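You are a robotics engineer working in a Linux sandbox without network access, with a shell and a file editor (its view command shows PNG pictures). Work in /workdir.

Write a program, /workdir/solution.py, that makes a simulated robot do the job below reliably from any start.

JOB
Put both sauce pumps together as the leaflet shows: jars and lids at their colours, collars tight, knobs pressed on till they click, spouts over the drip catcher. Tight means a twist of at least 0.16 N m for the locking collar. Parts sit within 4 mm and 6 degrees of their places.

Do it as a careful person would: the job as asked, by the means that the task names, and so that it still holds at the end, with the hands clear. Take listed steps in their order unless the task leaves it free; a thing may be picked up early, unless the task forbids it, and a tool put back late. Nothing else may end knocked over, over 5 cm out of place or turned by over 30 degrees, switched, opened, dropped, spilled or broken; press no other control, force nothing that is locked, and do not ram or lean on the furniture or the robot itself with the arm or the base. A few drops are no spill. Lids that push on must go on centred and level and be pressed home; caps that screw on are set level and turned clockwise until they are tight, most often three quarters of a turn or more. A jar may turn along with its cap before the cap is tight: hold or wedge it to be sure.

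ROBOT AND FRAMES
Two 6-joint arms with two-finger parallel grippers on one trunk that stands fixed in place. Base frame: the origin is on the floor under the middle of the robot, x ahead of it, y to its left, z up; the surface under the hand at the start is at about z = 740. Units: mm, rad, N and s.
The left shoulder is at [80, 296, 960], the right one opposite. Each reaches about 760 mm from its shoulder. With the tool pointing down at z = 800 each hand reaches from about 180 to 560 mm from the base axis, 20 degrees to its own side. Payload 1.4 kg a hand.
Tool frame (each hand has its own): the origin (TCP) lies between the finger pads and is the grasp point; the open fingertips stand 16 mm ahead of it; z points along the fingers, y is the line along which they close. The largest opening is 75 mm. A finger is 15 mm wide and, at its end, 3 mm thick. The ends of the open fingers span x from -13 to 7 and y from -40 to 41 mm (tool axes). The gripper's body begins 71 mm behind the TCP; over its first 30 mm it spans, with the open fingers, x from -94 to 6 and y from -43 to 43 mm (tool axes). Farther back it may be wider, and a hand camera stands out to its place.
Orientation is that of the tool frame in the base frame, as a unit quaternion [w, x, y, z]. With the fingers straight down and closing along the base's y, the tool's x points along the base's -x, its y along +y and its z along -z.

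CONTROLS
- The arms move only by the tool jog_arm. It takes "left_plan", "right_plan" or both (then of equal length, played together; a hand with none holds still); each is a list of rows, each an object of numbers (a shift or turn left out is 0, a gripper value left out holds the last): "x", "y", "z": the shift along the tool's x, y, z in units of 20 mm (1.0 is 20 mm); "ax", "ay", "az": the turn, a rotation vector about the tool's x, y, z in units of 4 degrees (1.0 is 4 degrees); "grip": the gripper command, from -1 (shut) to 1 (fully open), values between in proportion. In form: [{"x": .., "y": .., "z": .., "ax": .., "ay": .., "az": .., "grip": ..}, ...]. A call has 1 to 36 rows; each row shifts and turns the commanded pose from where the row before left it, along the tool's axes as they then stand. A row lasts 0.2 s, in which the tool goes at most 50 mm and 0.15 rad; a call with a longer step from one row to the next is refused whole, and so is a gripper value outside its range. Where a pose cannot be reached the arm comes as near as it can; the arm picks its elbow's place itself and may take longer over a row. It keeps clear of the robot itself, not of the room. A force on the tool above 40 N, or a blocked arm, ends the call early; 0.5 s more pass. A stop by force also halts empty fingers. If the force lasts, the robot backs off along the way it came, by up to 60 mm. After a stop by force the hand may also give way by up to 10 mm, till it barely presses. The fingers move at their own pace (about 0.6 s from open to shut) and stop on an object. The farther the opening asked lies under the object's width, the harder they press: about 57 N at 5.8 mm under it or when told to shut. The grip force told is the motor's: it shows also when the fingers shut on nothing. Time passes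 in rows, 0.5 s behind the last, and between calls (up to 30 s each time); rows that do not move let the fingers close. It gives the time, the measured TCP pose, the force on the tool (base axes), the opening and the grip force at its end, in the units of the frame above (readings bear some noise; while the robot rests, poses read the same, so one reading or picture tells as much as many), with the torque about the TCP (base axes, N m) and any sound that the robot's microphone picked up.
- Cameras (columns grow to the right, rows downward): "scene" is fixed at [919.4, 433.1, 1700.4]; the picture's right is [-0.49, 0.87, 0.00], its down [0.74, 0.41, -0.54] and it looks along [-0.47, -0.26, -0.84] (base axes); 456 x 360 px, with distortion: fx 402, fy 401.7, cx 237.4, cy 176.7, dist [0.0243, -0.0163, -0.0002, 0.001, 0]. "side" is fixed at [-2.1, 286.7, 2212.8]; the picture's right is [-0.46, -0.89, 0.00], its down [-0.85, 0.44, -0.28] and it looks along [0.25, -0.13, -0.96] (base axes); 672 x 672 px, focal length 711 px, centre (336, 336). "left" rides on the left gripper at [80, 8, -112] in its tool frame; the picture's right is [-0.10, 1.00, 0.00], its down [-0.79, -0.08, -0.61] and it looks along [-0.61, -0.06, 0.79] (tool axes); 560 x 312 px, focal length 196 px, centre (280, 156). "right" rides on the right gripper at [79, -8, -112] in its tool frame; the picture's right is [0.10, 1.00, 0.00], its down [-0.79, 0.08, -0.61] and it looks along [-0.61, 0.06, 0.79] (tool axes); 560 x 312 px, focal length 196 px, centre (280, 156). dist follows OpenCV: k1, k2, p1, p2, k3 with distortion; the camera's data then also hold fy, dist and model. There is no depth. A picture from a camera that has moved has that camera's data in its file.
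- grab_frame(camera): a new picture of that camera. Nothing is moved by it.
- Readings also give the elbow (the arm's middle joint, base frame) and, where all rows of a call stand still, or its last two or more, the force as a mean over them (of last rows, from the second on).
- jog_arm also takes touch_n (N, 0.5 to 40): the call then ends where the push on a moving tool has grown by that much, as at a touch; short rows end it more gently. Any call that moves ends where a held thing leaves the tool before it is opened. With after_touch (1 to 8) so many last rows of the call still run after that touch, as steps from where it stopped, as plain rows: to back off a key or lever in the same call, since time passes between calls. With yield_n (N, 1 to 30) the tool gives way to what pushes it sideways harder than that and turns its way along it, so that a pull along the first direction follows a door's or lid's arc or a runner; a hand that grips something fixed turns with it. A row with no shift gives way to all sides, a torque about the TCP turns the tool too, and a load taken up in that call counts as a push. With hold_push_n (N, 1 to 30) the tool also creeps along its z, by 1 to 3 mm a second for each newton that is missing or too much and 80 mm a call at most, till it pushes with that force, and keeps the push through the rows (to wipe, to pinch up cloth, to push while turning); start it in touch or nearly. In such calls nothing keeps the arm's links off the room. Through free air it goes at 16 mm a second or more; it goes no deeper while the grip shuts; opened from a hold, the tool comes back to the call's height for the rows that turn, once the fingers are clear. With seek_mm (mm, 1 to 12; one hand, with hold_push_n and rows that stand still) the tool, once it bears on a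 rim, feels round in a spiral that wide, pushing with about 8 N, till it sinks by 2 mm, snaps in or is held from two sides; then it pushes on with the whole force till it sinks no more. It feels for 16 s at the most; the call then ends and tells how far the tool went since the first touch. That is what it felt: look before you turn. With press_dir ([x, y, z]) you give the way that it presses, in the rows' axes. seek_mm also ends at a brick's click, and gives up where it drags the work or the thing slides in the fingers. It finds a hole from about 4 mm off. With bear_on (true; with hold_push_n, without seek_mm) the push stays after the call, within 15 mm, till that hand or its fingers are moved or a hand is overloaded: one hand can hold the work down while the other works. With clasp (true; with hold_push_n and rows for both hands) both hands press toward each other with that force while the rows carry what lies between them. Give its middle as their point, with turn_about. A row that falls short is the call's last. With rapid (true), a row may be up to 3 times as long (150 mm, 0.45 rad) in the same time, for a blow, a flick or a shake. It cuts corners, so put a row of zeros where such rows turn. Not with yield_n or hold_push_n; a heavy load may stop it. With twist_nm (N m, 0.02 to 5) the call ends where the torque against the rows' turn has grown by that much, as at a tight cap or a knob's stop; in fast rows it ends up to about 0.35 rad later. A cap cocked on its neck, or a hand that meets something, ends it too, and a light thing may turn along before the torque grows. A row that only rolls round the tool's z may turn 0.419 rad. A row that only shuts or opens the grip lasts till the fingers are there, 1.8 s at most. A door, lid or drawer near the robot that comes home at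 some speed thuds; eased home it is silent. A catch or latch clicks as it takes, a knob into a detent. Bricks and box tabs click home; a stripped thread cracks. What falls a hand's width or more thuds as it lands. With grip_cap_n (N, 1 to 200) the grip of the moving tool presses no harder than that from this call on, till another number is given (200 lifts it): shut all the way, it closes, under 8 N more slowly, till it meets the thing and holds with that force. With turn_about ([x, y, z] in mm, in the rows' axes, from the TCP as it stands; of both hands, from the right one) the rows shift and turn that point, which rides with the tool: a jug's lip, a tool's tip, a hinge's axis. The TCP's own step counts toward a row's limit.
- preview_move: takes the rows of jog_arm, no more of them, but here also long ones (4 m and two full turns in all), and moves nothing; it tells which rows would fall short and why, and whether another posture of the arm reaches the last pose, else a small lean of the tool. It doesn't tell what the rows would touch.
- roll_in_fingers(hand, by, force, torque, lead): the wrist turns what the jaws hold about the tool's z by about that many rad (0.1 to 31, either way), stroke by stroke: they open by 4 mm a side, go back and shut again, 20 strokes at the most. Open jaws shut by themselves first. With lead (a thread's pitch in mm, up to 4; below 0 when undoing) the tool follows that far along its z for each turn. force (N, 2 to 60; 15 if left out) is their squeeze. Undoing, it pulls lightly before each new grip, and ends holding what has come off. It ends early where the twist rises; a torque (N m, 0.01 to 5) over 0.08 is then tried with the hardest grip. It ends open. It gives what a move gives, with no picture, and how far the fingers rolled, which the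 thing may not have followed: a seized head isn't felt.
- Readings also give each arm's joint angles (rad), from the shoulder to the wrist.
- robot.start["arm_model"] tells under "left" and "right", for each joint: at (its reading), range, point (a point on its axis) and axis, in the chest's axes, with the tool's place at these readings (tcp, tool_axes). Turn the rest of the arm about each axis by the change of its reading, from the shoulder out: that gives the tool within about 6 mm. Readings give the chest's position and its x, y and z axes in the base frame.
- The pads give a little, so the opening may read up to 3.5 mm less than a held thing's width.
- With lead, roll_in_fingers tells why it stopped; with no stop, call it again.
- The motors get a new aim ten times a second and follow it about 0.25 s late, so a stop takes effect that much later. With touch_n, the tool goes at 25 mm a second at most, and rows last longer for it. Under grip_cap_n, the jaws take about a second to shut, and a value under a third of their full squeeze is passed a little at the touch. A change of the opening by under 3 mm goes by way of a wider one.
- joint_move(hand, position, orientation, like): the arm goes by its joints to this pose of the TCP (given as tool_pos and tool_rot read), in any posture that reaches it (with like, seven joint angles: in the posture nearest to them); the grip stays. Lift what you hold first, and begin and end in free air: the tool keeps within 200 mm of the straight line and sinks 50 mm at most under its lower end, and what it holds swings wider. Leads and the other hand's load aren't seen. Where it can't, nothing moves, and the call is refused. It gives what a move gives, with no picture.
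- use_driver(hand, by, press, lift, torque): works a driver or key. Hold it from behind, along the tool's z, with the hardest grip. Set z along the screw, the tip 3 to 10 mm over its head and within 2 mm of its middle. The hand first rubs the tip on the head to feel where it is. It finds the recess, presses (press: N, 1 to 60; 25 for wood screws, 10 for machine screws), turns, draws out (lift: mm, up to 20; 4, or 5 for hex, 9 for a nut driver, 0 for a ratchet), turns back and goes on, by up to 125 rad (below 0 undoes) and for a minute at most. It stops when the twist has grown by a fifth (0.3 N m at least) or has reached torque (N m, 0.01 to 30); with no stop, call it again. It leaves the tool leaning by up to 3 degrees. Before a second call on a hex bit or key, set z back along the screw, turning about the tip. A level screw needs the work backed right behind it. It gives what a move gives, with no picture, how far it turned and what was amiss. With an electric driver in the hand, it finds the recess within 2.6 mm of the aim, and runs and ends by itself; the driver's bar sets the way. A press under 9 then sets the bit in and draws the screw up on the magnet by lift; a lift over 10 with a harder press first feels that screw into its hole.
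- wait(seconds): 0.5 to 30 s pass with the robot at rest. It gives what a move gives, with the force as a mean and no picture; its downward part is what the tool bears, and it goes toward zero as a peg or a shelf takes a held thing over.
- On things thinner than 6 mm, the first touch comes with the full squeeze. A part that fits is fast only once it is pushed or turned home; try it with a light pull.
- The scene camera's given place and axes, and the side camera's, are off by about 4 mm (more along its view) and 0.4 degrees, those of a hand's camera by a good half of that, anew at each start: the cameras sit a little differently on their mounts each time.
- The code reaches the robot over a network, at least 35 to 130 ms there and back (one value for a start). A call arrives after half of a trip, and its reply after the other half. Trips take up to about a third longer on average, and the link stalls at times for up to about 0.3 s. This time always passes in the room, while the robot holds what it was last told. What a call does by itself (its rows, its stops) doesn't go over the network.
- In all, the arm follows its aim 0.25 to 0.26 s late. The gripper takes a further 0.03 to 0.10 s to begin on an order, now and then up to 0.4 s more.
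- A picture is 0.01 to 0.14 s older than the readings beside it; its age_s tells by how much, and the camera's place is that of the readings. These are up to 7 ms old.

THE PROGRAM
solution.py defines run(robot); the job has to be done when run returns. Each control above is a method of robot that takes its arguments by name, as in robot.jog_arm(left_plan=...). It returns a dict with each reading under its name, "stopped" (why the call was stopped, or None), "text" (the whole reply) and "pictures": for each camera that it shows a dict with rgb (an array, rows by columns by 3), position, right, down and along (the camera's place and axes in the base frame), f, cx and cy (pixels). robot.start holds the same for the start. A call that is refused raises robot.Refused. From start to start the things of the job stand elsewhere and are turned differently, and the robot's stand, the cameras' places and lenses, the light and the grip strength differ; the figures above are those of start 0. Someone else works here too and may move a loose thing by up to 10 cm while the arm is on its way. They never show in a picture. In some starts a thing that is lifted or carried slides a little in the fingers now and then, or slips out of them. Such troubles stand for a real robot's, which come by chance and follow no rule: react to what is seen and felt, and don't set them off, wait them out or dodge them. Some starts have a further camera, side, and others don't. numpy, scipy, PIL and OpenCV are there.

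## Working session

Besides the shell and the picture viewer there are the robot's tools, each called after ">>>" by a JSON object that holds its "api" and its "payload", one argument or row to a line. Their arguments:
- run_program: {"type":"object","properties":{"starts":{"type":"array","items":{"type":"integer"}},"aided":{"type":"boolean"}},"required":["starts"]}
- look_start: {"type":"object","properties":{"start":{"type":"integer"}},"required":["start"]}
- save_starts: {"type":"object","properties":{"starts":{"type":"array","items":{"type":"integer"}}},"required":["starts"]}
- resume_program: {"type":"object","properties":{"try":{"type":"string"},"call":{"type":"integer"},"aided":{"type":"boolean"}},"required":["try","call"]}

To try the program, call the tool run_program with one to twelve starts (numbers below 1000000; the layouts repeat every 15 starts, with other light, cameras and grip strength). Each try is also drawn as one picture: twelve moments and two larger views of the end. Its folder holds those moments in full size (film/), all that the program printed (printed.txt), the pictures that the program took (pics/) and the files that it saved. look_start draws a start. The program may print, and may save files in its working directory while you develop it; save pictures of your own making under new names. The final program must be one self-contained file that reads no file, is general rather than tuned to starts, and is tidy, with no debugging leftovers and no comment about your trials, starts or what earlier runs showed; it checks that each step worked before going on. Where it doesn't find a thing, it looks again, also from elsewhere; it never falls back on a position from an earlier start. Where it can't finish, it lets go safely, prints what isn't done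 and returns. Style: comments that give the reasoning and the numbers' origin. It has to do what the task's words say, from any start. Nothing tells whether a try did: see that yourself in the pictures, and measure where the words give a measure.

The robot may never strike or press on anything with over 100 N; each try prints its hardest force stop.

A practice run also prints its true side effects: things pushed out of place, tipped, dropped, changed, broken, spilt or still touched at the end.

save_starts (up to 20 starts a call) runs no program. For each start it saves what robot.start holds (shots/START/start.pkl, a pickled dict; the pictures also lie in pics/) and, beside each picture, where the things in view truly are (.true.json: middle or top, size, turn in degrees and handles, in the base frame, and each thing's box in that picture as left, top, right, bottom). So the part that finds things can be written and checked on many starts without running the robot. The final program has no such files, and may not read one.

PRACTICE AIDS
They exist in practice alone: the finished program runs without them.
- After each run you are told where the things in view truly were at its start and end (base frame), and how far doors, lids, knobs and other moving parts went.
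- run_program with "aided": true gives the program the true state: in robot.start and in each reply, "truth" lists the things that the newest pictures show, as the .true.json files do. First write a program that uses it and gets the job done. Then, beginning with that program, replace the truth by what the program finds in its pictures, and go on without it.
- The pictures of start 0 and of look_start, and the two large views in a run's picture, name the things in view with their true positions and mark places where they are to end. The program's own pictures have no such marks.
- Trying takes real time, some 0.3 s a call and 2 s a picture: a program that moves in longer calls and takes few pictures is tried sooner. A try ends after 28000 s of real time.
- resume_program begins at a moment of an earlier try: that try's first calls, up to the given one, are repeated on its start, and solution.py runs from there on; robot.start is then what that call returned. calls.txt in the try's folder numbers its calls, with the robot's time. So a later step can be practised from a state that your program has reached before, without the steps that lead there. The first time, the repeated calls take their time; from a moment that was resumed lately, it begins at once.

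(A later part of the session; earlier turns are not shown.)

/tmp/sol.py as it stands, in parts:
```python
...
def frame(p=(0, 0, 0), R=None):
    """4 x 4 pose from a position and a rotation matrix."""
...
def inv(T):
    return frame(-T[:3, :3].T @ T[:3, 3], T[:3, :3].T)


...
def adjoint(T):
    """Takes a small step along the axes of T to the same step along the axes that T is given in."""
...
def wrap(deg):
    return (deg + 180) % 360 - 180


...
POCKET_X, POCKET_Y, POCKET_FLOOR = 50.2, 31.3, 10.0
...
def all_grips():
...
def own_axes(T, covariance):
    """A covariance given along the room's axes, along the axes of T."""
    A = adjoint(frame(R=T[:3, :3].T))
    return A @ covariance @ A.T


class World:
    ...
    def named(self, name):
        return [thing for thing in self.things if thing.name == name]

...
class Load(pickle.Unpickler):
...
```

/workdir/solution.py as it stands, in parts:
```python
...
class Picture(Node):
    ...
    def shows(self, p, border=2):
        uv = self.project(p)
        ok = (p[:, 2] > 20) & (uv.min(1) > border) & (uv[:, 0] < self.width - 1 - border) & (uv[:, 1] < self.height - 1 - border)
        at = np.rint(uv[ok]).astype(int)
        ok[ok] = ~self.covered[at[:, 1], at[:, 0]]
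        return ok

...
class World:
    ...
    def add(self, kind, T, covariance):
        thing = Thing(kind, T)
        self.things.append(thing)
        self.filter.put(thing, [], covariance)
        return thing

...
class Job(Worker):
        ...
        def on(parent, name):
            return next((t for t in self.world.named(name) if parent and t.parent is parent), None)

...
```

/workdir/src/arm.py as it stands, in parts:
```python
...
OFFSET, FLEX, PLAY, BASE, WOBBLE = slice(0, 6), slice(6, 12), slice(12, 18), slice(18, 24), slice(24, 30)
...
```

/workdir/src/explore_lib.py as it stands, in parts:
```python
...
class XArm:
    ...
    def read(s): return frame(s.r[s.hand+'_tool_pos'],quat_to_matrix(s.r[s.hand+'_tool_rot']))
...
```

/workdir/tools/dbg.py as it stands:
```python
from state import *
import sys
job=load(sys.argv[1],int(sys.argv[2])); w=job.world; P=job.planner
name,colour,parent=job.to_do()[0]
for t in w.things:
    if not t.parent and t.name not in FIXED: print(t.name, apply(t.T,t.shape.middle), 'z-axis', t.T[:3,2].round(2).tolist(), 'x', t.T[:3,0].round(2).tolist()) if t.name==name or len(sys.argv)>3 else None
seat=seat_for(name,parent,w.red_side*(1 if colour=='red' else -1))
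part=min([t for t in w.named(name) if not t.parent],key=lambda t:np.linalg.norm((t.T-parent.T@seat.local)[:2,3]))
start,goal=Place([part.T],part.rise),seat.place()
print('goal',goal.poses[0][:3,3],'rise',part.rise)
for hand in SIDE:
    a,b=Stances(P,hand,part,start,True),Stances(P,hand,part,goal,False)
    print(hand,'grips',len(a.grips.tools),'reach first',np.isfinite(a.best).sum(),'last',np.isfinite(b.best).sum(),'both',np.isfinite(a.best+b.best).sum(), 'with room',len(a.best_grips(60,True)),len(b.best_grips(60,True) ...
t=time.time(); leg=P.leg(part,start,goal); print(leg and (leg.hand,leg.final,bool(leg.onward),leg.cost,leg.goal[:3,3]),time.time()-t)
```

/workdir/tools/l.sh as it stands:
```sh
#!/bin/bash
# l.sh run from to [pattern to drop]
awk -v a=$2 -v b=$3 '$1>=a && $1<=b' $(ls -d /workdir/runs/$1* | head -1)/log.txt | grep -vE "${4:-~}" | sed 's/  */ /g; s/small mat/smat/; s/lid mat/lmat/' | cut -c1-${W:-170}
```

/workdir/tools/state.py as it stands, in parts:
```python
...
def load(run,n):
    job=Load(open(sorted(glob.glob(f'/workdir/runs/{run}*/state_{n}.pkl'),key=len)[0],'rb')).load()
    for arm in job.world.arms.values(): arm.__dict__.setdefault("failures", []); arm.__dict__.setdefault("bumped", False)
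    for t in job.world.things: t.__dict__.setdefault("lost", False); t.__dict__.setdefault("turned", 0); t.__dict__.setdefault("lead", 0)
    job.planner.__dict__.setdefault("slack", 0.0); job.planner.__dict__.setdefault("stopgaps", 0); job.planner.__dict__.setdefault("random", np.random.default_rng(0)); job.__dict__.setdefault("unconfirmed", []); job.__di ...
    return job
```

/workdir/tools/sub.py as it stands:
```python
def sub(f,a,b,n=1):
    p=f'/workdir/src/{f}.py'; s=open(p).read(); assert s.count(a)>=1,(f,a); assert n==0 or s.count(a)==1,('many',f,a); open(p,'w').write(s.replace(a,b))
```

```bash
cd /workdir; W=190 bash tools/l.sh 041_start85 395 450 | grep -vE 'change|seen|settled| at ' | cut -c1-200 | head -50; W=190 bash tools/l.sh 041_start81 66 76 | cut -c1-160;  W=190 bash tools/l.sh 041_start85 100 108 | cut -c1-160; W=190 bash tools/l.sh 041_start79 879 896 | cut -c1-160
```

```text
 398 615 width 8.80 9.80 52.10
 400 616 fit smat:0.63/358/s1.4 plunger:0.58/52/s1.3
 400 616 in hand [ 0.1 -0. -2.4][-0.2 0.3 -0.2]
 402 620 SLID 0.52 0.58
 402 620 fit smat:0.79/80/s1.4 stand:0.82/184/s2.6 body:0.64/119/s1.8 yellow jar:0.89/43/s2.4 yellow lid:0.79/215/s2.6 plunger:0.58/52/s2.0
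 404 622 fit smat:0.80/85/s0.7 stand:0.86/152/s1.9 body:0.80/184/s0.7 yellow jar:0.51/89/s1.3 yellow lid:0.78/219/s1.0 plunger:0.55/54/s0.5
 407 625 over [ 0.5 -0.8 3.3]
 408 627 sank 24.50 [-0.1 2. -3.4] [1.2 0.7 0.6]
 409 628 sank 15.50 [0.6 0.8 0. ] [2.1 2. 0. ]
 410 630 sank -4 [ 2. 0.6 11.4] [-3.4 -3.1 4.1]
 411 638 circled [ 2.2 1.5 12.3] [0.8 0.7 1.9]
 413 640 HEARD set()
 414 640 fit smat:0.75/96/s0.6 stand:0.77/204/s1.5 body:0.71/142/s1.5 yellow jar:0.41/79/s0.3 yellow lid:0.76/262/s2.1 plunger:0.37/51/s0.9!
 414 640 SITS 0.37 51.43 [0. 0. 0.][ 0. -0. 0.]
 416 642 fit smat:0.75/99/s0.4 stand:0.80/190/s1.0 body:0.75/140/s0.4 yellow jar:0.78/40/s3.6 yellow lid:0.77/264/s0.6 plunger:0.47/46/s1.9
 416 642 SITS 0.47 45.69 [ 1.7 1.7 -0.1][ 6.8 -3.1 -0. ]
 418 643 fit smat:0.73/98/s0.2 stand:0.80/195/s0.9 body:0.71/146/s0.3 yellow jar:0.90/22/s0.3 yellow lid:0.80/274/s0.8 plunger:0.40/49/s1.1
 418 643 SITS 0.40 49.16 [ 1.5 4.2 10.1][ 8.4 -2.4 0.1]
 418 643 TROUBLE the plunger does not sit right 
 418 643 MARK 12 cpu 85
 418 643 LEG plunger [405.5 38.2 832.2] left True False 0.10 9.80
 422 652 fit smat:0.63/448/s2.0 plunger:0.38/68/s3.0
 422 652 TROUBLE the plunger lies otherwise than planned for 
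 422 652 MARK 12 cpu 85
 422 652 LEG plunger [402.2 40. 830.4] left True False 0.20 9.80
 425 659 fit smat:0.57/450/s1.1 plunger:0.54/66/s2.6
 425 659 TROUBLE the plunger lies otherwise than planned for 
 425 659 MARK 12 cpu 85
 425 659 MARK 13 cpu 85
 425 659 LEG collar [ 261.9 -242.6 740.6] right False False 1.80 39.60
 429 667 fit smat:0.63/182/s1.2 collar:0.55/161/s0.3
 431 670 fit smat:0.50/161/s1.4 collar:0.44/164/s1.3
 436 676 width 39.80 39.60 52.30
 438 678 fit smat:0.51/145/s0.9 collar:0.60/127/s1.7
 438 678 in hand [-0. -0.1 -0.4][-0.1 -3.3 -0.1]
 440 682 fit smat:0.69/278/s2.4 collar:0.58/128/s0.6
 442 685 down [-2.2 0.4 -0.2]
 445 688 fit smat:0.67/342/s0.7 collar:0.74/162/s0.5
 445 688 MARK 13 cpu 89
 445 688 LEG collar [ 327.3 -101.8 748.1] left True False 0.30 39.60
 449 697 fit smat:0.64/180/s1.8 collar:0.63/161/s1.4
 66 135 over [-0.1 0.6 3.6]
 67 137 sank -4 [-0.6 -0. 3.1] [-0.9 0.3 7.2]
 68 144 circled [ 1.3 -2.4 3. ] [-0.5 0.7 9.7]
 70 148 HEARD set()
 71 148 fit lmat:0.72/54/s2.2 stand:0.64/480/s1.7 catcher:0.60/257/s1.9
 71 148 SITS 0.60 256.95 [ 1.9 2.2 -0.9][ 1. -0.2 0. ]
 71 148 MARK 1 cpu 52
 71 148 LEG red jar [356.2 489.4 748.1] left True False 0.00 53.40
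 74 153 fit lmat:0.30/83/s1.7! red jar:0.23/383/s3.0!
 75 153 fit lmat:0.31/83/s1.7! red jar:0.23/383/s1.2!
 75 153 TROUBLE the red jar was lost from sight 
 75 153 MARK 1 cpu 53
 100 184 circled [-0.1 -0.2 2.7] [ 1.4 -2.3 5.2]
 102 186 HEARD set()
 103 186 fit lmat:0.00/0! stand:0.66/467/s2.5 catcher:0.54/237/s1.5
 103 186 SITS 0.54 237.21 [ 0.7 -1. 0.8][1.1 0.5 0.1]
 103 186 MARK 1 cpu 49
 103 186 LEG red jar [401.5 368.3 748.1] left True False 0.00 53.40
 106 191 fit lmat:0.51/172/s1.5 red jar:0.19/379/s2.5!
 107 191 fit lmat:0.51/187/s0.5 red jar:0.21/371/s3.2!
 107 191 TROUBLE the red jar was lost from sight 
 107 191 MARK 1 cpu 49
 879 1416 HEARD {'snap'}
 879 1416 MARK 17 cpu 215
 879 1416 LEG spout [ 612.1 -267.9 749.3] right False False 1.30 11.80
 882 1428 fit smat:0.61/306/s1.1 spout:0.53/203/s0.5
 882 1428 change [ 0.6 -0.2 -0.4][-0.8 -0.1 -0.4]
 883 1431 at [-0.4 0. -0.1]
 884 1431 fit smat:0.54/284/s1.4 spout:0.62/160/s0.8
 884 1431 seen [-0.1 -0.2 -0.6]
 884 1431 settled [-0.1 -0.2 -0.6]
 885 1432 width 10.80 11.80 58.80
 887 1434 fit smat:0.55/328/s0.8 spout:0.67/148/s1.2
 887 1434 in hand [-0.9 -0.3 1.3][ 0.5 0.3 -0.2]
 889 1438 fit smat:0.63/373/s3.6 spout:0.46/191/s0.8
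 891 1441 down [-0.4 -0. -1.9]
 894 1444 fit smat:0.63/409/s1.6 spout:0.21/293/s3.4!
 894 1444 lead 0.03 0.18
 895 1444 fit smat:0.64/409/s0.6 spout:0.30/298/s2.5!
 895 1444 TROUBLE the spout was lost from sight 
 895 1444 MARK 17 cpu 225
```

```bash
cd /workdir/tools; cat > t3.py <<'EOF'
from state import *
G=all_grips()
import state
state.all_grips=lambda:G
for rd in sorted(glob.glob(f'/workdir/runs/{sys.argv[1]}_*')):
    ns=sorted(int(f.split('_')[-1][:-4]) for f in glob.glob(rd+'/state_*.pkl')); out=[]
    for n in ns[-7:]:
        w=Load(open(f'{rd}/state_{n}.pkl','rb')).load().world; st=w.named('stand')[0]; r=[]
        for lid in w.named('red lid')+w.named('yellow lid'):
            if lid.parent:
                jar=lid.parent.parent; a=(inv(st.T)@lid.T)[:2,3]; r.append((math.hypot(abs(a[0])-POCKET_X,a[1]-POCKET_Y),np.linalg.norm((inv(jar.T)@lid.T)[:2,3])))
        if r: out.append('%.1f/%.1f'%max(r,key=lambda x:x[1]))
    print(rd[-7:],*out,flush=True)
EOF
(python3 t3.py 04[0]; python3 t3.py 038) > /tmp/a.txt & python3 t3.py 041; python3 t3.py 039; wait; cat /tmp/a.txt
```

```text
start76 2.0/1.2 0.8/1.0 1.5/1.9 0.4/2.2 0.4/2.2 1.0/3.8 1.0/3.8
start77 1.8/4.8 2.3/7.6 2.3/7.6 1.8/7.3 1.8/7.3 1.9/7.2 1.3/9.1
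start78 1.2/1.7 1.8/2.6 1.8/2.6 1.8/1.6 1.9/1.6 1.9/1.6 0.5/1.5
start79 1.2/2.3 1.2/2.3 3.3/5.1 3.3/5.1 1.7/2.3 2.2/2.6 2.2/2.6
start81 0.4/4.8 0.5/4.8 0.5/4.8 4.4/7.0 4.2/6.9 2.5/3.4 2.5/3.3
start82 0.4/0.4 1.8/0.7 0.9/1.8 6.3/5.4 6.4/5.4 6.2/5.4 6.2/5.1
start84 0.8/2.6 3.5/2.6 3.5/2.6 0.5/2.0 0.6/1.5 0.6/1.5 2.9/3.3
start85 1.0/2.1 1.6/3.0 1.6/3.0 4.1/4.6 4.1/4.6 4.1/4.6 3.5/2.3
start88 0.5/2.8 0.5/2.8 0.9/1.6 0.7/1.9 3.1/1.8 0.5/5.7 0.4/5.7
start89 2.1/1.5 2.2/1.5 2.2/1.5 1.8/1.4 2.2/1.6 3.3/2.4 3.4/2.4
start45 1.5/0.8 0.6/5.9 0.4/5.7 0.4/5.7 1.2/6.2 1.1/6.2 0.5/2.0
start47 2.1/5.5 2.1/5.5 2.8/5.5 2.8/5.5 2.8/5.4 2.8/5.4 1.6/4.5
start48 2.4/3.5 3.9/3.6 2.6/5.4 4.1/3.7 3.5/2.6 3.5/2.6 2.4/5.6
start50 1.7/5.6 1.7/5.6 1.2/5.6 0.8/5.7 1.2/5.9 1.5/4.5 2.4/1.4
start51
start55 2.3/7.0 1.9/4.9 1.8/4.9 2.1/1.9 2.1/1.9 2.1/1.9 2.1/2.0
start56 1.6/1.6 1.1/1.6 3.7/2.1 3.7/2.1 1.3/1.4 0.7/3.6 1.4/5.7
start58 2.5/8.2 2.5/7.3 2.8/7.6 2.8/7.6 5.5/3.5 4.9/3.5 5.0/3.5
start57 0.5/2.1 1.6/10.8 1.7/10.8 0.9/11.2 0.9/11.2 0.9/11.2 1.4/11.3
start59 1.6/2.1 1.4/2.3 1.8/2.1 1.8/2.1 1.1/2.2 1.4/7.3 1.4/7.3
start61 2.1/1.0 0.8/1.7 0.3/3.6 0.2/3.6 0.2/3.7 0.2/3.7 0.7/4.2
start63 4.7/8.8 4.1/8.6 4.0/8.6 4.0/8.6 4.0/8.6 4.0/8.6 4.0/8.6
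start64 2.0/3.3 2.1/3.3 2.1/2.9 2.4/5.1 2.4/5.1 1.6/4.2 1.6/4.2
start66 0.9/2.5 1.2/2.0 2.0/2.1 4.2/2.9 2.5/3.3 2.7/4.7 2.8/4.7
start67 3.1/3.7 3.2/3.7 4.3/5.1 2.1/2.4 2.1/2.4 0.5/1.8 2.1/1.3
start68 1.2/5.0 1.3/5.0 1.3/5.0 0.1/5.0 0.2/5.1 1.0/4.9 0.9/4.5
start69 1.2/6.2 1.5/8.5 1.6/6.8 1.6/6.8 1.0/3.9 1.0/3.9 1.0/3.9
start73 1.2/1.1 1.4/1.3 1.4/1.3 1.2/1.1 1.1/1.1 1.2/2.2 0.8/2.3
start31 2.1/1.5 2.1/1.5 1.5/1.5 1.5/1.5 1.0/3.6 0.7/5.5 0.7/5.5
start33 3.0/4.6 3.0/4.6 3.0/4.6 3.0/4.6 3.0/4.5 3.0/4.5 3.0/4.5
start34 0.6/3.4 0.6/3.4 0.6/3.4 0.6/3.4 0.9/3.6 2.5/3.7 2.5/3.7
start35 2.2/1.1 2.2/1.1 2.2/1.2 2.2/1.3 2.3/1.2 2.2/1.2 2.3/1.2
start37 0.2/1.7 2.9/2.3 2.9/2.2 1.5/1.8 1.4/1.8 1.2/1.7 2.4/1.3
start38 2.2/7.8 2.8/5.3 1.0/6.2 1.0/6.1 0.6/5.3 0.8/5.5 1.3/6.0
start39 1.3/1.9 1.5/1.2 1.5/1.2 1.3/4.6 1.3/4.6 1.3/4.6 1.0/3.6
start43 1.0/1.9 0.9/1.7 0.9/1.6 0.9/1.6 0.8/1.5 0.8/1.5 0.8/1.4
```

```bash
cd /workdir; ls; cat build.py; head -30 src/kin.py; wc -l src/*.py
```

```text
build.py
dev.json
exp
pics
runs
shots
solution.py
src
start0
tools
view
#!/usr/bin/env python3
"""build.py final | build.py key=value ... (dev build; values are json)"""
import sys,json,re
src=''.join(open(f'/workdir/src/{f}.py').read() for f in open('/workdir/src/ORDER').read().split())
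if sys.argv[1:]==['final']:
    src=''.join(l for l in src.splitlines(True) if not re.match(r'\s*(note|mark|trace)\(',l))
else:
    conf={k:json.loads(v) for k,v in (a.split('=',1) for a in sys.argv[1:])}
    src="import os\nos.environ['OMP_NUM_THREADS']=os.environ['OPENBLAS_NUM_THREADS']='1'\n"+src+open('/workdir/src/dev.py').read().replace('CONF = {}','CONF = '+repr(conf))
compile(src,'solution.py','exec'); open('/workdir/solution.py','w').write(src); print(len(src.splitlines()),'lines')
import itertools
import math
import numpy as np
import cv2

UP = np.array([0.0, 0.0, 1.0])


def unit(v):
    v = np.asarray(v, float)
    return v / np.linalg.norm(v)


def rot(vector):
    """Rotation matrix of a rotation vector (rad)."""
    return cv2.Rodrigues(np.asarray(vector, float).reshape(3))[0]


def rotvec(R):
    """Rotation vector (rad) of a rotation matrix."""
    w = np.array([R[2, 1] - R[1, 2], R[0, 2] - R[2, 0], R[1, 0] - R[0, 1]]) / 2
    s = np.linalg.norm(w)
    if s < 1e-3 and np.trace(R) > 1:
        return w
    return cv2.Rodrigues(np.ascontiguousarray(R))[0].ravel()


def rot_x(deg):
    return rot([math.radians(deg), 0, 0])

   226 src/arm.py
   109 src/dev.py
    42 src/explore_lib.py
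    81 src/filter.py
   277 src/find.py
    85 src/grips.py
    86 src/hand.py
    94 src/job.py
   196 src/kin.py
    97 src/parts.py
   412 src/plan.py
    88 src/seats.py
   140 src/shape.py
   527 src/skills.py
   319 src/view.py
   230 src/world.py
    42 src/x1.py
    69 src/x2.py
    59 src/x3.py
  3179 total
```

```bash
cd /workdir; ./build.py final; cat src/dev.py | head -60; cat src/job.py; python3 - <<'EOF'
import ast
src=open('/workdir/solution.py').read()
t=ast.parse(src)
# unused locals
for f in ast.walk(t):
    if isinstance(f,(ast.FunctionDef,)):
        st={};ld=set()
        for n in ast.walk(f):
            if isinstance(n,ast.Name):
                if isinstance(n.ctx,ast.Store): st.setdefault(n.id,n.lineno)
                else: ld.add(n.id)
        for k,l in st.items():
            if k not in ld and k!='_': print('unused local',f.name,k,l)
        for a in f.args.args:
            if a.arg not in ld and a.arg!='self': print('unused arg',f.name,a.arg)
names=set(n.id for n in ast.walk(t) if isinstance(n,ast.Name) and isinstance(n.ctx,ast.Load))|set(n.attr for n in ast.walk(t) if isinstance(n,ast.Attribute) and isinstance(n.ctx,ast.Load))
for n in ast.walk(t):
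    if isinstance(n,(ast.FunctionDef,ast.ClassDef)) and n.name not in names and not n.name.startswith('__'): print('unused def',n.name,n.lineno)
for n in t.body:
    if isinstance(n,ast.Assign):
        for x in ast.walk(n):
            if isinstance(x,ast.Name) and isinstance(x.ctx,ast.Store) and x.id not in names: print('unused global',x.id)
    if isinstance(n,(ast.Import,ast.ImportFrom)):
        for a in n.names:
            if (a.asname or a.name).split('.')[0] not in names: print('unused import',a.name)
        print('import at',n.lineno)
at=set(n.attr for n in ast.walk(t) if isinstance(n,ast.Attribute) and isinstance(n.ctx,ast.Store))
print('stored attrs never read',at-names)
EOF
grep -nE 'trial|start [0-9]|earlier run|debug|TODO|note\(|mark\(|trace\(|print\(' solution.py
```

```text
2828 lines


# ---------------------------------------------------------------- development only
import os, sys, pickle, time, glob, json, traceback, io
np.set_printoptions(precision=1, suppress=True, linewidth=200)
cv2.setNumThreads(1)
CONF = {}
LOG = open('log.txt', 'w', buffering=1)
START = int(os.getcwd().split('start')[-1].split('_')[0]) if 'start' in os.getcwd() else -1
T0 = time.time()
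class Proxy:
    def __init__(s, robot, n=0): s.r, s.n, s.start, s.Refused, s.t, s.truth = robot, n, robot.start, robot.Refused, robot.start.get('time_s', 0), None
    def fresh(s, a, b):
        new = 'hardest' not in a or s.__dict__.get(a) != b
        s.__dict__[a] = b
        return new
    def __getattr__(s, name):
        f = getattr(s.r, name)
        def call(**k):
            if s.n > CONF.get('calls', 1300) or time.time() - T0 > 60 * CONF.get('minutes', 30): os._exit(0) if s.n > 2500 else None; s.n += 1; raise Stop
            r = f(**k); s.n += 1; s.t = r.get('time_s', s.t)
            if r.get('truth'): s.truth = r['truth']
            extra = {a: b for a, b in r.items() if not a.startswith(('left_', 'right_', 'chest')) and a not in ('text', 'pictures', 'truth', 'time_s') and b and name != 'grab_frame' and 'allow a turn' not in a and a not in ('stops so far', 'head pan, tilt') and PX.fresh(a, b)}
            if extra: note('   <<', name, str({a: b for a, b in extra.items() if not a.startswith('stopped in')}).replace('; the commanded pose is now the measured one', ''))
            return r
        return call
def fmt(v):
    if isinstance(v, np.floating): v = float(v)
    if isinstance(v, np.ndarray) and v.shape == (6,): return f'{v[:3]}{np.degrees(v[3:])}'
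    return f'{v:.2f}' if isinstance(v, float) else str(v)
def note(*a): print(f'{PX.n:4d} {PX.t:4.0f}', *map(fmt, a), file=LOG)
def trace(*a):
    if CONF.get('trace', 1): note('      ~', *a)
class Save(pickle.Pickler):
    def persistent_id(s, o):
        if isinstance(o, type) and globals().get(o.__name__) is o: return ('class', o.__name__)
        if isinstance(o, Kind): return ('kind', o.name)
        if isinstance(o, Shape): return ('shape', next(k.name for k in KINDS.values() if k.shape is o))
        if isinstance(o, Proxy): return ('robot', 0)
        if isinstance(o, dict) and 'red jar' in o and isinstance(o['red jar'], Grips): return ('grips', 0)
        if isinstance(o, dict) and 'text' in o: return ('reply', 0)
class Load(pickle.Unpickler):
    def persistent_load(s, p):
        k, n = p
        return globals()[n] if k == 'class' else KINDS[n] if k == 'kind' else KINDS[n].shape if k == 'shape' else PX if k == 'robot' else all_grips() if k == 'grips' else {}
class Stop(BaseException): pass
def mark(job):
    Save(open(f'state_{PX.n}.pkl', 'wb')).dump(job)
    placed_ = [t.name for t in job.world.things if t.parent]
    note('MARK', len(placed_), 'cpu', round(time.process_time()))
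    if job.sited and len(placed_) >= CONF.get('stop', 99): raise Stop
def _get(s): return {k: v for k, v in s.__dict__.items() if k not in ('gx', 'gy', 'fields', 'tints')}
def _set(s, d):
    Picture.__init__(s, dict(rgb=d['rgb'], f=d['f'], cx=0, cy=0, position=[0, 0, 0], right=[1, 0, 0], down=[0, 1, 0], along=[0, 0, 1])); s.__dict__.update(d)
Picture.__getstate__, Picture.__setstate__ = _get, _set
_find_all = Finder.find_all
def find_all(self):
    if LAGS: Save(open(f'survey_{PX.n}.pkl', 'wb')).dump((self.world, PX.truth))
    t = time.process_time(); _find_all(self)
    note('FOUND in', round(time.process_time() - t), 'missing', [k.name for k in KINDS.values() if self.missing(k)], 'loose', ' '.join(f"{t.name}{tuple(apply(t.T, t.shape.middle)[:2].round().astype(int).tolist())}t{180 - tilt_of(t.T):.0f}".replace(' ', '') for t in self.world.things if not t.parent and t.name not in FIXED))


# ---------------------------------------------------------------- the job

class Job(Worker):
    """Works down the leaflet. What is to be done next is always read from how things stand, so that after a mishap
    the hands are freed, the table is looked over if need be, and the work simply goes on."""

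    def __init__(self, robot):
        super().__init__(robot)
        self.sited, self.draws = False, 0

    def to_do(self):
        """The leaflet's steps that are still open, as a part's name, its pump's colour and its parent, if that is in place."""
        def on(parent, name):
            return next((t for t in self.world.named(name) if parent and t.parent is parent), None)

        stand = next(iter(self.world.named('stand')), None)
        steps = [] if on(stand, 'catcher') else [('catcher', '', stand)]
        for part in ('jar', 'body', 'lid', 'ball', 'spring', 'plunger', 'collar', 'knob', 'spout'):
            for colour in ('red', 'yellow'):
                jar = on(stand, colour + ' jar')
                body = on(jar, 'body')
                name = f'{colour} {part}' if part in ('jar', 'lid') else part
                parent = {'jar': stand, 'body': jar, 'knob': on(body, 'plunger')}.get(part, body)
                if not on(parent, name) or part == 'collar' and not on(parent, name).tight:
                    steps.append((name, colour, parent))
        return steps

    def site_stand(self, stand):
        goal, in_way = stand_site(self.world)
        if in_way:
            self.planner.kept_free = [between(stand.T, goal, k / 3) for k in range(4)]
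            return self.bring(in_way[0], None)
        self.planner.kept_free = []
        self.sited = (goal == stand.T).all() or self.draws == 3
        if not self.sited:
            self.draws += 1
            self.draw_stand(goal)

    def advance(self):
        self.trying = None
        self.free_hands()
        if self.in_doubt:
            return self.take_stock()
        name, colour, parent = self.to_do()[0]
        ruled_out = [t for seat in self.unconfirmed if seat.parent is parent for t in seat.ruled_out]
        parts = [t for t in self.world.named(name) if t.parent in (None, parent) and t not in ruled_out]
        if not parts or not parent:
            self.in_doubt = True
            raise Trouble(f'no {name if parent else "stand"} is to be seen')
        if not self.sited:
            return self.site_stand(parent)
        seat = seat_for(name, parent, self.world.red_side * (1 if colour == 'red' else -1))
        part = min(parts, key=lambda t: (not t.parent, np.linalg.norm((t.T - parent.T @ seat.local)[:2, 3])))
        if part.parent:
            self.screw(part)
        elif not seat.drop and seat.holds(part):  # a later look has shown that it does sit right
            seat.take(self.world, part)
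        else:
            self.bring(part, seat)

    def finish(self):
        """Sets down what is still held and takes the hands clear; each of these is tried twice."""
        for act in [self.free_hands] * 2 + [lambda arm=arm: self.park(arm) for arm in self.world.arms.values()] * 2:
            try:
                act()
            except Exception as trouble:
                print('While clearing the hands:', trouble)

    def do(self):
        """A fault that no step foresaw counts as a mishap too, so that the hands are cleared in any case."""
        mishaps = []
        for _ in range(120):
            if not self.to_do() or len(mishaps) > 20 or self.surveys > 9:
                break
            try:
                self.advance()
            except Exception as trouble:
                note('TROUBLE', trouble, '' if isinstance(trouble, Trouble) else traceback.format_exc()[-1500:])
                mishaps.append(str(trouble))
                if self.trying:
                    self.trying[0].failures.append(self.trying[1])
                if isinstance(trouble, Lost):
                    self.world.lose(trouble.thing)
                self.in_doubt |= type(trouble) is not Trouble
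            mark(self)
        self.finish()
        if self.to_do():
            print('Not done:', ', '.join(f'{name} ({colour})' if colour else name for name, colour, _ in self.to_do()) + ';', *mishaps[-1:])


def run(robot):
    Job(robot).do()
unused arg match territory
unused arg match territory
unused arg outline eye
unused arg visible eye
unused arg confirm k
unused arg best_grips most
unused arg end k
unused def wrap 109
unused def own_axes 1254
import at 1
import at 2
import at 3
import at 4
unused global OFFSET
unused global FLEX
unused global _
stored attrs never read {'force'}
23:    if s < 1e-3 and np.trace(R) > 1:
2316:            print(f'A {seat.kind.name} could not be seen in its place, but it went in by feel and lies nowhere else.')
2805:                print('While clearing the hands:', trouble)
2824:            print('Not done:', ', '.join(f'{name} ({colour})' if colour else name for name, colour, _ in self.to_do()) + ';', *mishaps[-1:])
```

```bash
cd /workdir; grep -nE '\bwrap\(|own_axes|OFFSET|FLEX|\.force\b|territory|def outline|def visible|\.outline\(|\.visible\(|def confirm|\.confirm\(|best_grips|def end\(' src/{kin,filter,shape,view,hand,arm,parts,grips,world,find,plan,seats,skills,job,dev}.py | cut -c1-220; sed -n 60,109p src/dev.py | cut -c1-200
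```

```text
src/kin.py:109:def wrap(deg):
src/shape.py:115:    def outline(self, eye):
src/shape.py:137:    def visible(self, points, eye):
src/view.py:102:        p, t = shape.outline(eye)
src/view.py:104:        ok[ok] = shape.visible(p[ok], eye)
src/view.py:141:    def territory(self):
src/view.py:149:    def match(self, reach, territory=None):
src/view.py:159:        if territory is not None:
src/view.py:160:            peak &= (s[1:-1] > territory[0][:, None] - 0.25) & (s[1:-1] < territory[1][:, None] + 0.25)
src/view.py:201:    def match(self, reach, territory=None):
src/view.py:225:    def match(self, reach, territory=None):
src/view.py:294:        territory = [e.territory() for e, _ in self.seen]
src/view.py:298:                                    for (e, _), t in zip(self.seen, territory)])
src/hand.py:82:    def outline(self, eye):
src/hand.py:85:    def visible(self, points, eye):
src/arm.py:10:OFFSET, FLEX, PLAY, BASE, WOBBLE = slice(0, 6), slice(6, 12), slice(12, 18), slice(18, 24), slice(24, 30)
src/arm.py:53:        self.force = np.array(reply[self.hand + '_contact_force'], float)
src/arm.py:218:            note('press', self.miss(start, point), self.force, self.heard)
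src/parts.py:12:def outline_of(corners):
src/world.py:25:def own_axes(T, covariance):
src/plan.py:113:    def confirm(self, k, grip):
src/plan.py:134:    def best_grips(self, most, among):
src/plan.py:143:            if self.confirm(k, grip):
src/plan.py:154:    def end(self, leg, k, cost, final):
src/plan.py:168:        self.takes = taker.best_grips(5, True)
src/plan.py:180:    def confirm(self, k, grip):
src/plan.py:202:    def best_grips(self, most, among):
src/plan.py:205:    def end(self, leg, k, cost, final):
src/plan.py:371:        return self.cheapest(first, [Stances(self, a.hand, thing, spots, False, a.best_grips(60, grips.grounded(rests))) for a in first], False)
src/plan.py:380:                if np.isfinite(last.best[k, leg.number]) and last.confirm(k, leg.number):
src/plan.py:388:        middle = [Stances(self, a.hand, thing, spots, True, np.union1d(a.best_grips(40, grounded), b.best_grips(40, grounded)))
src/plan.py:398:            if last[b].confirm(last[b].best[:, next_grip].argmin(), next_grip) and all(
src/plan.py:399:                    [first[a].confirm(0, grip), middle[a].confirm(k, grip), middle[b].confirm(k, next_grip)]):
src/plan.py:410:            if first[h].confirm(0, grip) and last[h].confirm(k, grip):
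src/skills.py:290:            note('sank', height, miss(height), arm.force)
src/skills.py:296:                    note('circled', miss(height), arm.force)
src/skills.py:450:                note('turned', round(collar.turned + angle), arm.twist(), arm.width, arm.force)
src/skills.py:515:                note('drawn', miss, arm.force)
    note('FOUND in', round(time.process_time() - t), 'missing', [k.name for k in KINDS.values() if self.missing(k)], 'loose', ' '.join(f"{t.name}{tuple(apply(t.T, t.shape.middle)[:2].round().astype(in
Finder.find_all = find_all
_study = World.study
def study(self, picture, things=None):
    fits = _study(self, picture, things)
    if len(self.pictures) == 1:
        note('   fit', ' '.join(f"{t.name}:{f.score:.2f}/{f.count:.0f}" + (f"/s{f.surprise:.1f}" if f.count else '') + ('' if f.good else '!') for t, f in fits.items()))
        os.makedirs('looks', exist_ok=True)
        uv = [(np.vstack([e.uv for e, _ in f.seen]).astype(np.float16), f.found.astype(np.float16)) for f in fits.values() if f.count]
        pickle.dump(dict(rgb=picture.rgb, uv=uv, T=picture.T, hand=picture.arm.hand, width=picture.arm.width, mount=picture.arm.mount.T, truth=PX.truth,
                         things=[(t.name, self.in_camera(picture, t), bool(t.holder), t in fits) for t in self.things]), open(f'looks/{PX.n}.pkl', 'wb'))
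    return fits
World.study = study
_follow = Arm.follow
LAGS = open('lags.txt', 'w', buffering=1) if 'start' in os.getcwd() else None
def follow(self, path, *a, **k):
    q0, l0 = self.q.copy(), self.lag.copy()
    Q = [self.joints_for(T) for T in path[-3:]]
    r = _follow(self, path, *a, **k)
    print(json.dumps(dict(n=PX.n, hand=self.hand, held=bool(self.held), rows=len(path), q0=q0.tolist(), l0=l0.tolist(), goal=[q.tolist() for q in Q], q=self.q.tolist(), lag=self.lag.tolist())), file=L
    return r
Arm.follow = follow
_holds, FORCED = Seat.holds, []
def holds(self, thing):
    if thing.name == 'spout' and START in CONF.get('reseat', []) and len(FORCED) < 4:
        FORCED.append(1); return False
    return _holds(self, thing)
Seat.holds = holds
def run(robot):
    global PX
    resume = CONF.get('resume') if robot.start.get('time_s', 0) > 0 else None
    if resume and isinstance(resume[0], list): resume = next(r for r in resume if r[0].split('start')[1].split('_')[0] == str(START))
    if resume and len(resume) > 2: CONF['stop'] = resume[2]
    PX = Proxy(robot, resume[1] if resume else 0)
    try:
        if resume:
            job = Load(open(f'/workdir/runs/{resume[0]}/state_{resume[1]}.pkl', 'rb')).load()
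            for arm in job.world.arms.values(): arm.__dict__.setdefault('failures', []); arm.__dict__.setdefault('bumped', False)
            for t in job.world.things: t.__dict__.setdefault('lost', False); t.__dict__.setdefault('turned', 0); t.__dict__.setdefault('lead', 0)
            job.planner.__dict__.setdefault('slack', 0.0); job.planner.__dict__.setdefault('stopgaps', 0); job.planner.__dict__.setdefault('random', np.random.default_rng(0)); job.__dict__.setdefault(
        else: job = Job(PX)
        if CONF.get('script'): exec(open(CONF['script']).read(), globals(), dict(job=job))
        else: job.do()
    except Stop: pass
    except Exception as e:
        note(traceback.format_exc()[-1500:]); print(repr(e))
    try: note('YAWS', ' '.join(f'{t.name} {math.degrees(math.atan2(t.T[1,0],t.T[0,0])):.1f}' for t in job.world.family(job.world.named('stand')[0]) if not t.kind.round))
    except Exception: pass
    import resource
    note('END cpu', round(time.process_time()), 'MB', resource.getrusage(resource.RUSAGE_SELF).ru_maxrss // 1024)
```

```bash
cd /workdir; sed -n 105,114p src/kin.py; sed -n 20,32p src/world.py; sed -n 1,14p src/arm.py; sed -n 46,58p src/arm.py; grep -n "wrap\b\|own_axes" tools/*.py | head -3
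```

```text
    a = np.linalg.norm(v)
    return [math.cos(a / 2), *(v * (math.sin(a / 2) / a if a > 1e-9 else 0.5))]


def wrap(deg):
    return (deg + 180) % 360 - 180


DOWN = np.diag([-1.0, 1.0, -1.0])  # fingers straight down, camera on the robot's side


    def pose(self):
        return self.T if self.holder is None else self.holder.pose() @ self.T


def own_axes(T, covariance):
    """A covariance given along the room's axes, along the axes of T."""
    A = adjoint(frame(R=T[:3, :3].T))
    return A @ covariance @ A.T


class World:
    """The arms, the things and the latest pictures, all tied together in one filter."""


# ---------------------------------------------------------------- moving an arm

# A joint comes to rest short of its command by this much (rad), when moved down and up: its friction.
LAG = np.array([[-4, -13, -11, -6, -7, -5], [4, 13, 6, 7.5, 7, 6]]) / 1000
LEVER = np.array([400, 450, 330, 240, 170, 60])  # mm that the tool and its load move for one rad of each joint

# Why the true tool is not where it is read, as (usual value, spread); all are refined from the pictures.
OFFSET, FLEX, PLAY, BASE, WOBBLE = slice(0, 6), slice(6, 12), slice(12, 18), slice(18, 24), slice(24, 30)
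ARM_USUAL = np.concatenate([np.radians([0, 0, -0.5, 0.7, 0, 0]),  # joint zeros
                            np.radians([0, 0.05, 0.22, 0.55, 0.3, 0.3]),  # give under gravity, per N m
                            np.radians([-0.17, -0.03, 0, -0.03, -0.08, 0]),  # play, taken up against the motor
                            np.zeros(12)])  # the arm's foot, and a rest that changes with the posture

    def correct(self, step):
        self.error = self.error + step

    def take(self, reply):
        self.reply = reply
        self.width = float(reply[self.hand + '_grip_width'])
        self.force = np.array(reply[self.hand + '_contact_force'], float)
        self.read = frame(reply[self.hand + '_tool_pos'], quat_to_matrix(reply[self.hand + '_tool_rot']))
        self.q = inverse(self.hand, self.read)
        self.heard.update(sound for sound in ('snap', 'click', 'thud') if sound in str(reply.get('heard')))
        if 'now the measured one' in (reply.get('stopped') or ''):
            self.aim = self.read
tools/balls2.py:13:                cov=World.spinless(KINDS['ball'],own_axes(C@T,variances([3,3,1],0)))
tools/det1.py:23:            Rm=(G@x.T)[:3,:3]; dy=wrap(math.degrees(math.atan2(Rm[1,0],Rm[0,0]))-t['yaw'])
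tools/det1.py:24:            if x.kind.rests[0][1]==180: dy=wrap(2*dy)/2
```

```bash
cd /workdir; cp -r src /tmp/src_1400; cd tools; python3 - <<'EOF'
from sub import sub
sub('kin','''def wrap(deg):
    return (deg + 180) % 360 - 180


''','')
sub('world','''def own_axes(T, covariance):
    """A covariance given along the room's axes, along the axes of T."""
    A = adjoint(frame(R=T[:3, :3].T))
    return A @ covariance @ A.T


''','')
sub('arm','''OFFSET, FLEX, PLAY, BASE, WOBBLE = slice(0, 6), slice(6, 12), slice(12, 18), slice(18, 24), slice(24, 30)
''','')
sub('arm','''        self.force = np.array(reply[self.hand + '_contact_force'], float)
''','')
EOF
cd ..; grep -nE 'PLAY|BASE\b|WOBBLE' src/{kin,filter,shape,view,hand,arm,parts,grips,world,find,plan,seats,skills,job,dev}.py | cut -c1-200; sed -n 8,45p src/arm.py
```

```text
src/arm.py:65:        return nudge(base, self.error[BASE]) @ inv(base)
src/arm.py:70:        return self.foot() @ nudge(forward(self.hand, q)[0], self.error[WOBBLE])
src/arm.py:79:        true = inverse(self.hand, inv(self.foot()) @ T @ inv(nudge(np.eye(4), self.error[WOBBLE])))
src/arm.py:105:        return self.error[PLAY] * np.tanh(lag / 0.003)
src/world.py:51:        kept[WOBBLE] = math.exp(-np.linalg.norm(arm.q - arm.last_q) / 0.8)

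# Why the true tool is not where it is read, as (usual value, spread); all are refined from the pictures.
ARM_USUAL = np.concatenate([np.radians([0, 0, -0.5, 0.7, 0, 0]),  # joint zeros
                            np.radians([0, 0.05, 0.22, 0.55, 0.3, 0.3]),  # give under gravity, per N m
                            np.radians([-0.17, -0.03, 0, -0.03, -0.08, 0]),  # play, taken up against the motor
                            np.zeros(12)])  # the arm's foot, and a rest that changes with the posture
ARM_SPREAD = np.concatenate([np.radians([1.0, 1.0, 1.5, 2.0, 1.3, 1.5]), np.radians([0.01, 0.05, 0.2, 0.4, 0.5, 0.4]),
                             np.radians([0.05, 0.04, 0.05, 0.06, 0.06, 0.06]),
                             [3, 3, 3, 0.004, 0.004, 0.004], [0.9, 0.9, 0.9, 0.003, 0.003, 0.003]])


class Trouble(Exception):
    """A step did not go as planned; the caller looks again and tries anew."""


class Lost(Trouble):
    """A thing is not where it was thought to be."""

    def __init__(self, thing, message=None):
        super().__init__(message or f'the {thing.name} was lost from sight')
        self.thing = thing


class Arm:
    """One arm. Poses that go in and out are true ones; the readings' error and the joints' lag are made up for here."""

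    def __init__(self, robot, hand):
        self.robot, self.hand = robot, hand
        self.error = ARM_USUAL.copy()
        self.lag = np.zeros(6)  # command less reading
        self.usual = LAG.copy()  # the lags that this arm has shown of late; they change with posture and load
        self.aim, self.sure = None, False  # the commanded pose, and whether it is known for certain
        self.held, self.gripped = None, 0.0  # the part in the hand, and the jaws' width when they took it
        self.heard, self.parked, self.bumped, self.failures = set(), False, False, []
        self.take(robot.start)
        self.mount = Node(inv(self.read) @ camera_pose(robot.start['pictures'][hand]))  # where the camera sits on the hand
        self.last_q = self.q  # the posture for which the wobble was last known
```

```bash
cd /workdir; sed -n 60,68p src/arm.py; cd tools; python3 - <<'EOF'
from sub import sub
sub('arm','''                            np.zeros(12)])  # the arm's foot, and a rest that changes with the posture
''','''                            np.zeros(12)])  # the arm's foot, and a wobble that changes with the posture
PLAY, BASE, WOBBLE = slice(12, 18), slice(18, 24), slice(24, 30)
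''')
import re
s=open('/workdir/src/skills.py').read()
s=s.replace(', arm.force)',", np.array(arm.reply[arm.hand + '_contact_force']))")
open('/workdir/src/skills.py','w').write(s)
sub('arm',"self.force, self.heard)","np.array(self.reply[self.hand + '_contact_force']), self.heard)")
sub('kin','''import itertools
import math
import numpy as np
import cv2

''','''"""Puts the two sauce pumps together, part by part as the leaflet shows.

The arms' readings are some degrees off, so nothing is set in by the readings alone. Each part has an outline model that
is fitted to the pictures, and one filter ties the parts, the cameras and the arms' errors together. A planner picks the
hand, the grip and, where a part lies the wrong way round, the regrips. Parts are guided in by eye and then by feel, and
each is looked at in its seat before the work goes on. Lengths are in mm; a pose is a 4 x 4 matrix in the base frame.
"""
import itertools
import math
import os

# The matrices are small: further threads would only burn processor time, during which the world moves on.
os.environ['OMP_NUM_THREADS'] = os.environ['OPENBLAS_NUM_THREADS'] = '1'

import cv2
import numpy as np

cv2.setNumThreads(1)

''')
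EOF
cd ..; grep -n 'force\b' src/skills.py src/arm.py src/world.py | grep -v note | cut -c1-160; ./build.py final; python3 -c "
import importlib.util,time
t=time.time();s=importlib.util.spec_from_file_location('s','/workdir/solution.py');m=importlib.util.module_from_spec(s);s.loader.exec_module(m);print('ok',time.time()-t)"; cd tools; timeout 200 python3 dbg.py 041_start82 797 2>&1 | tail -3
```

```text
    def joint_terms(self, q, lag):
        return np.hstack([np.eye(6), np.diag(gravity_torque(self.hand, q)), np.diag(np.tanh(lag / 0.003))])

    def foot(self):
        base = frame(arm_base(self.hand))
        return nudge(base, self.error[BASE]) @ inv(base)

    def pose(self):
        """Where the tool truly is."""
2831 lines
ok 0.8026235103607178
left grips 2948 reach first 0 last 132 both 0 with room 0 8
right grips 2948 reach first 106 last 10 both 0 with room 45 4
('right', False, False, np.float64(7.23529544611976), array([ 359.1, -344.9,  758.8])) 11.791848421096802
```

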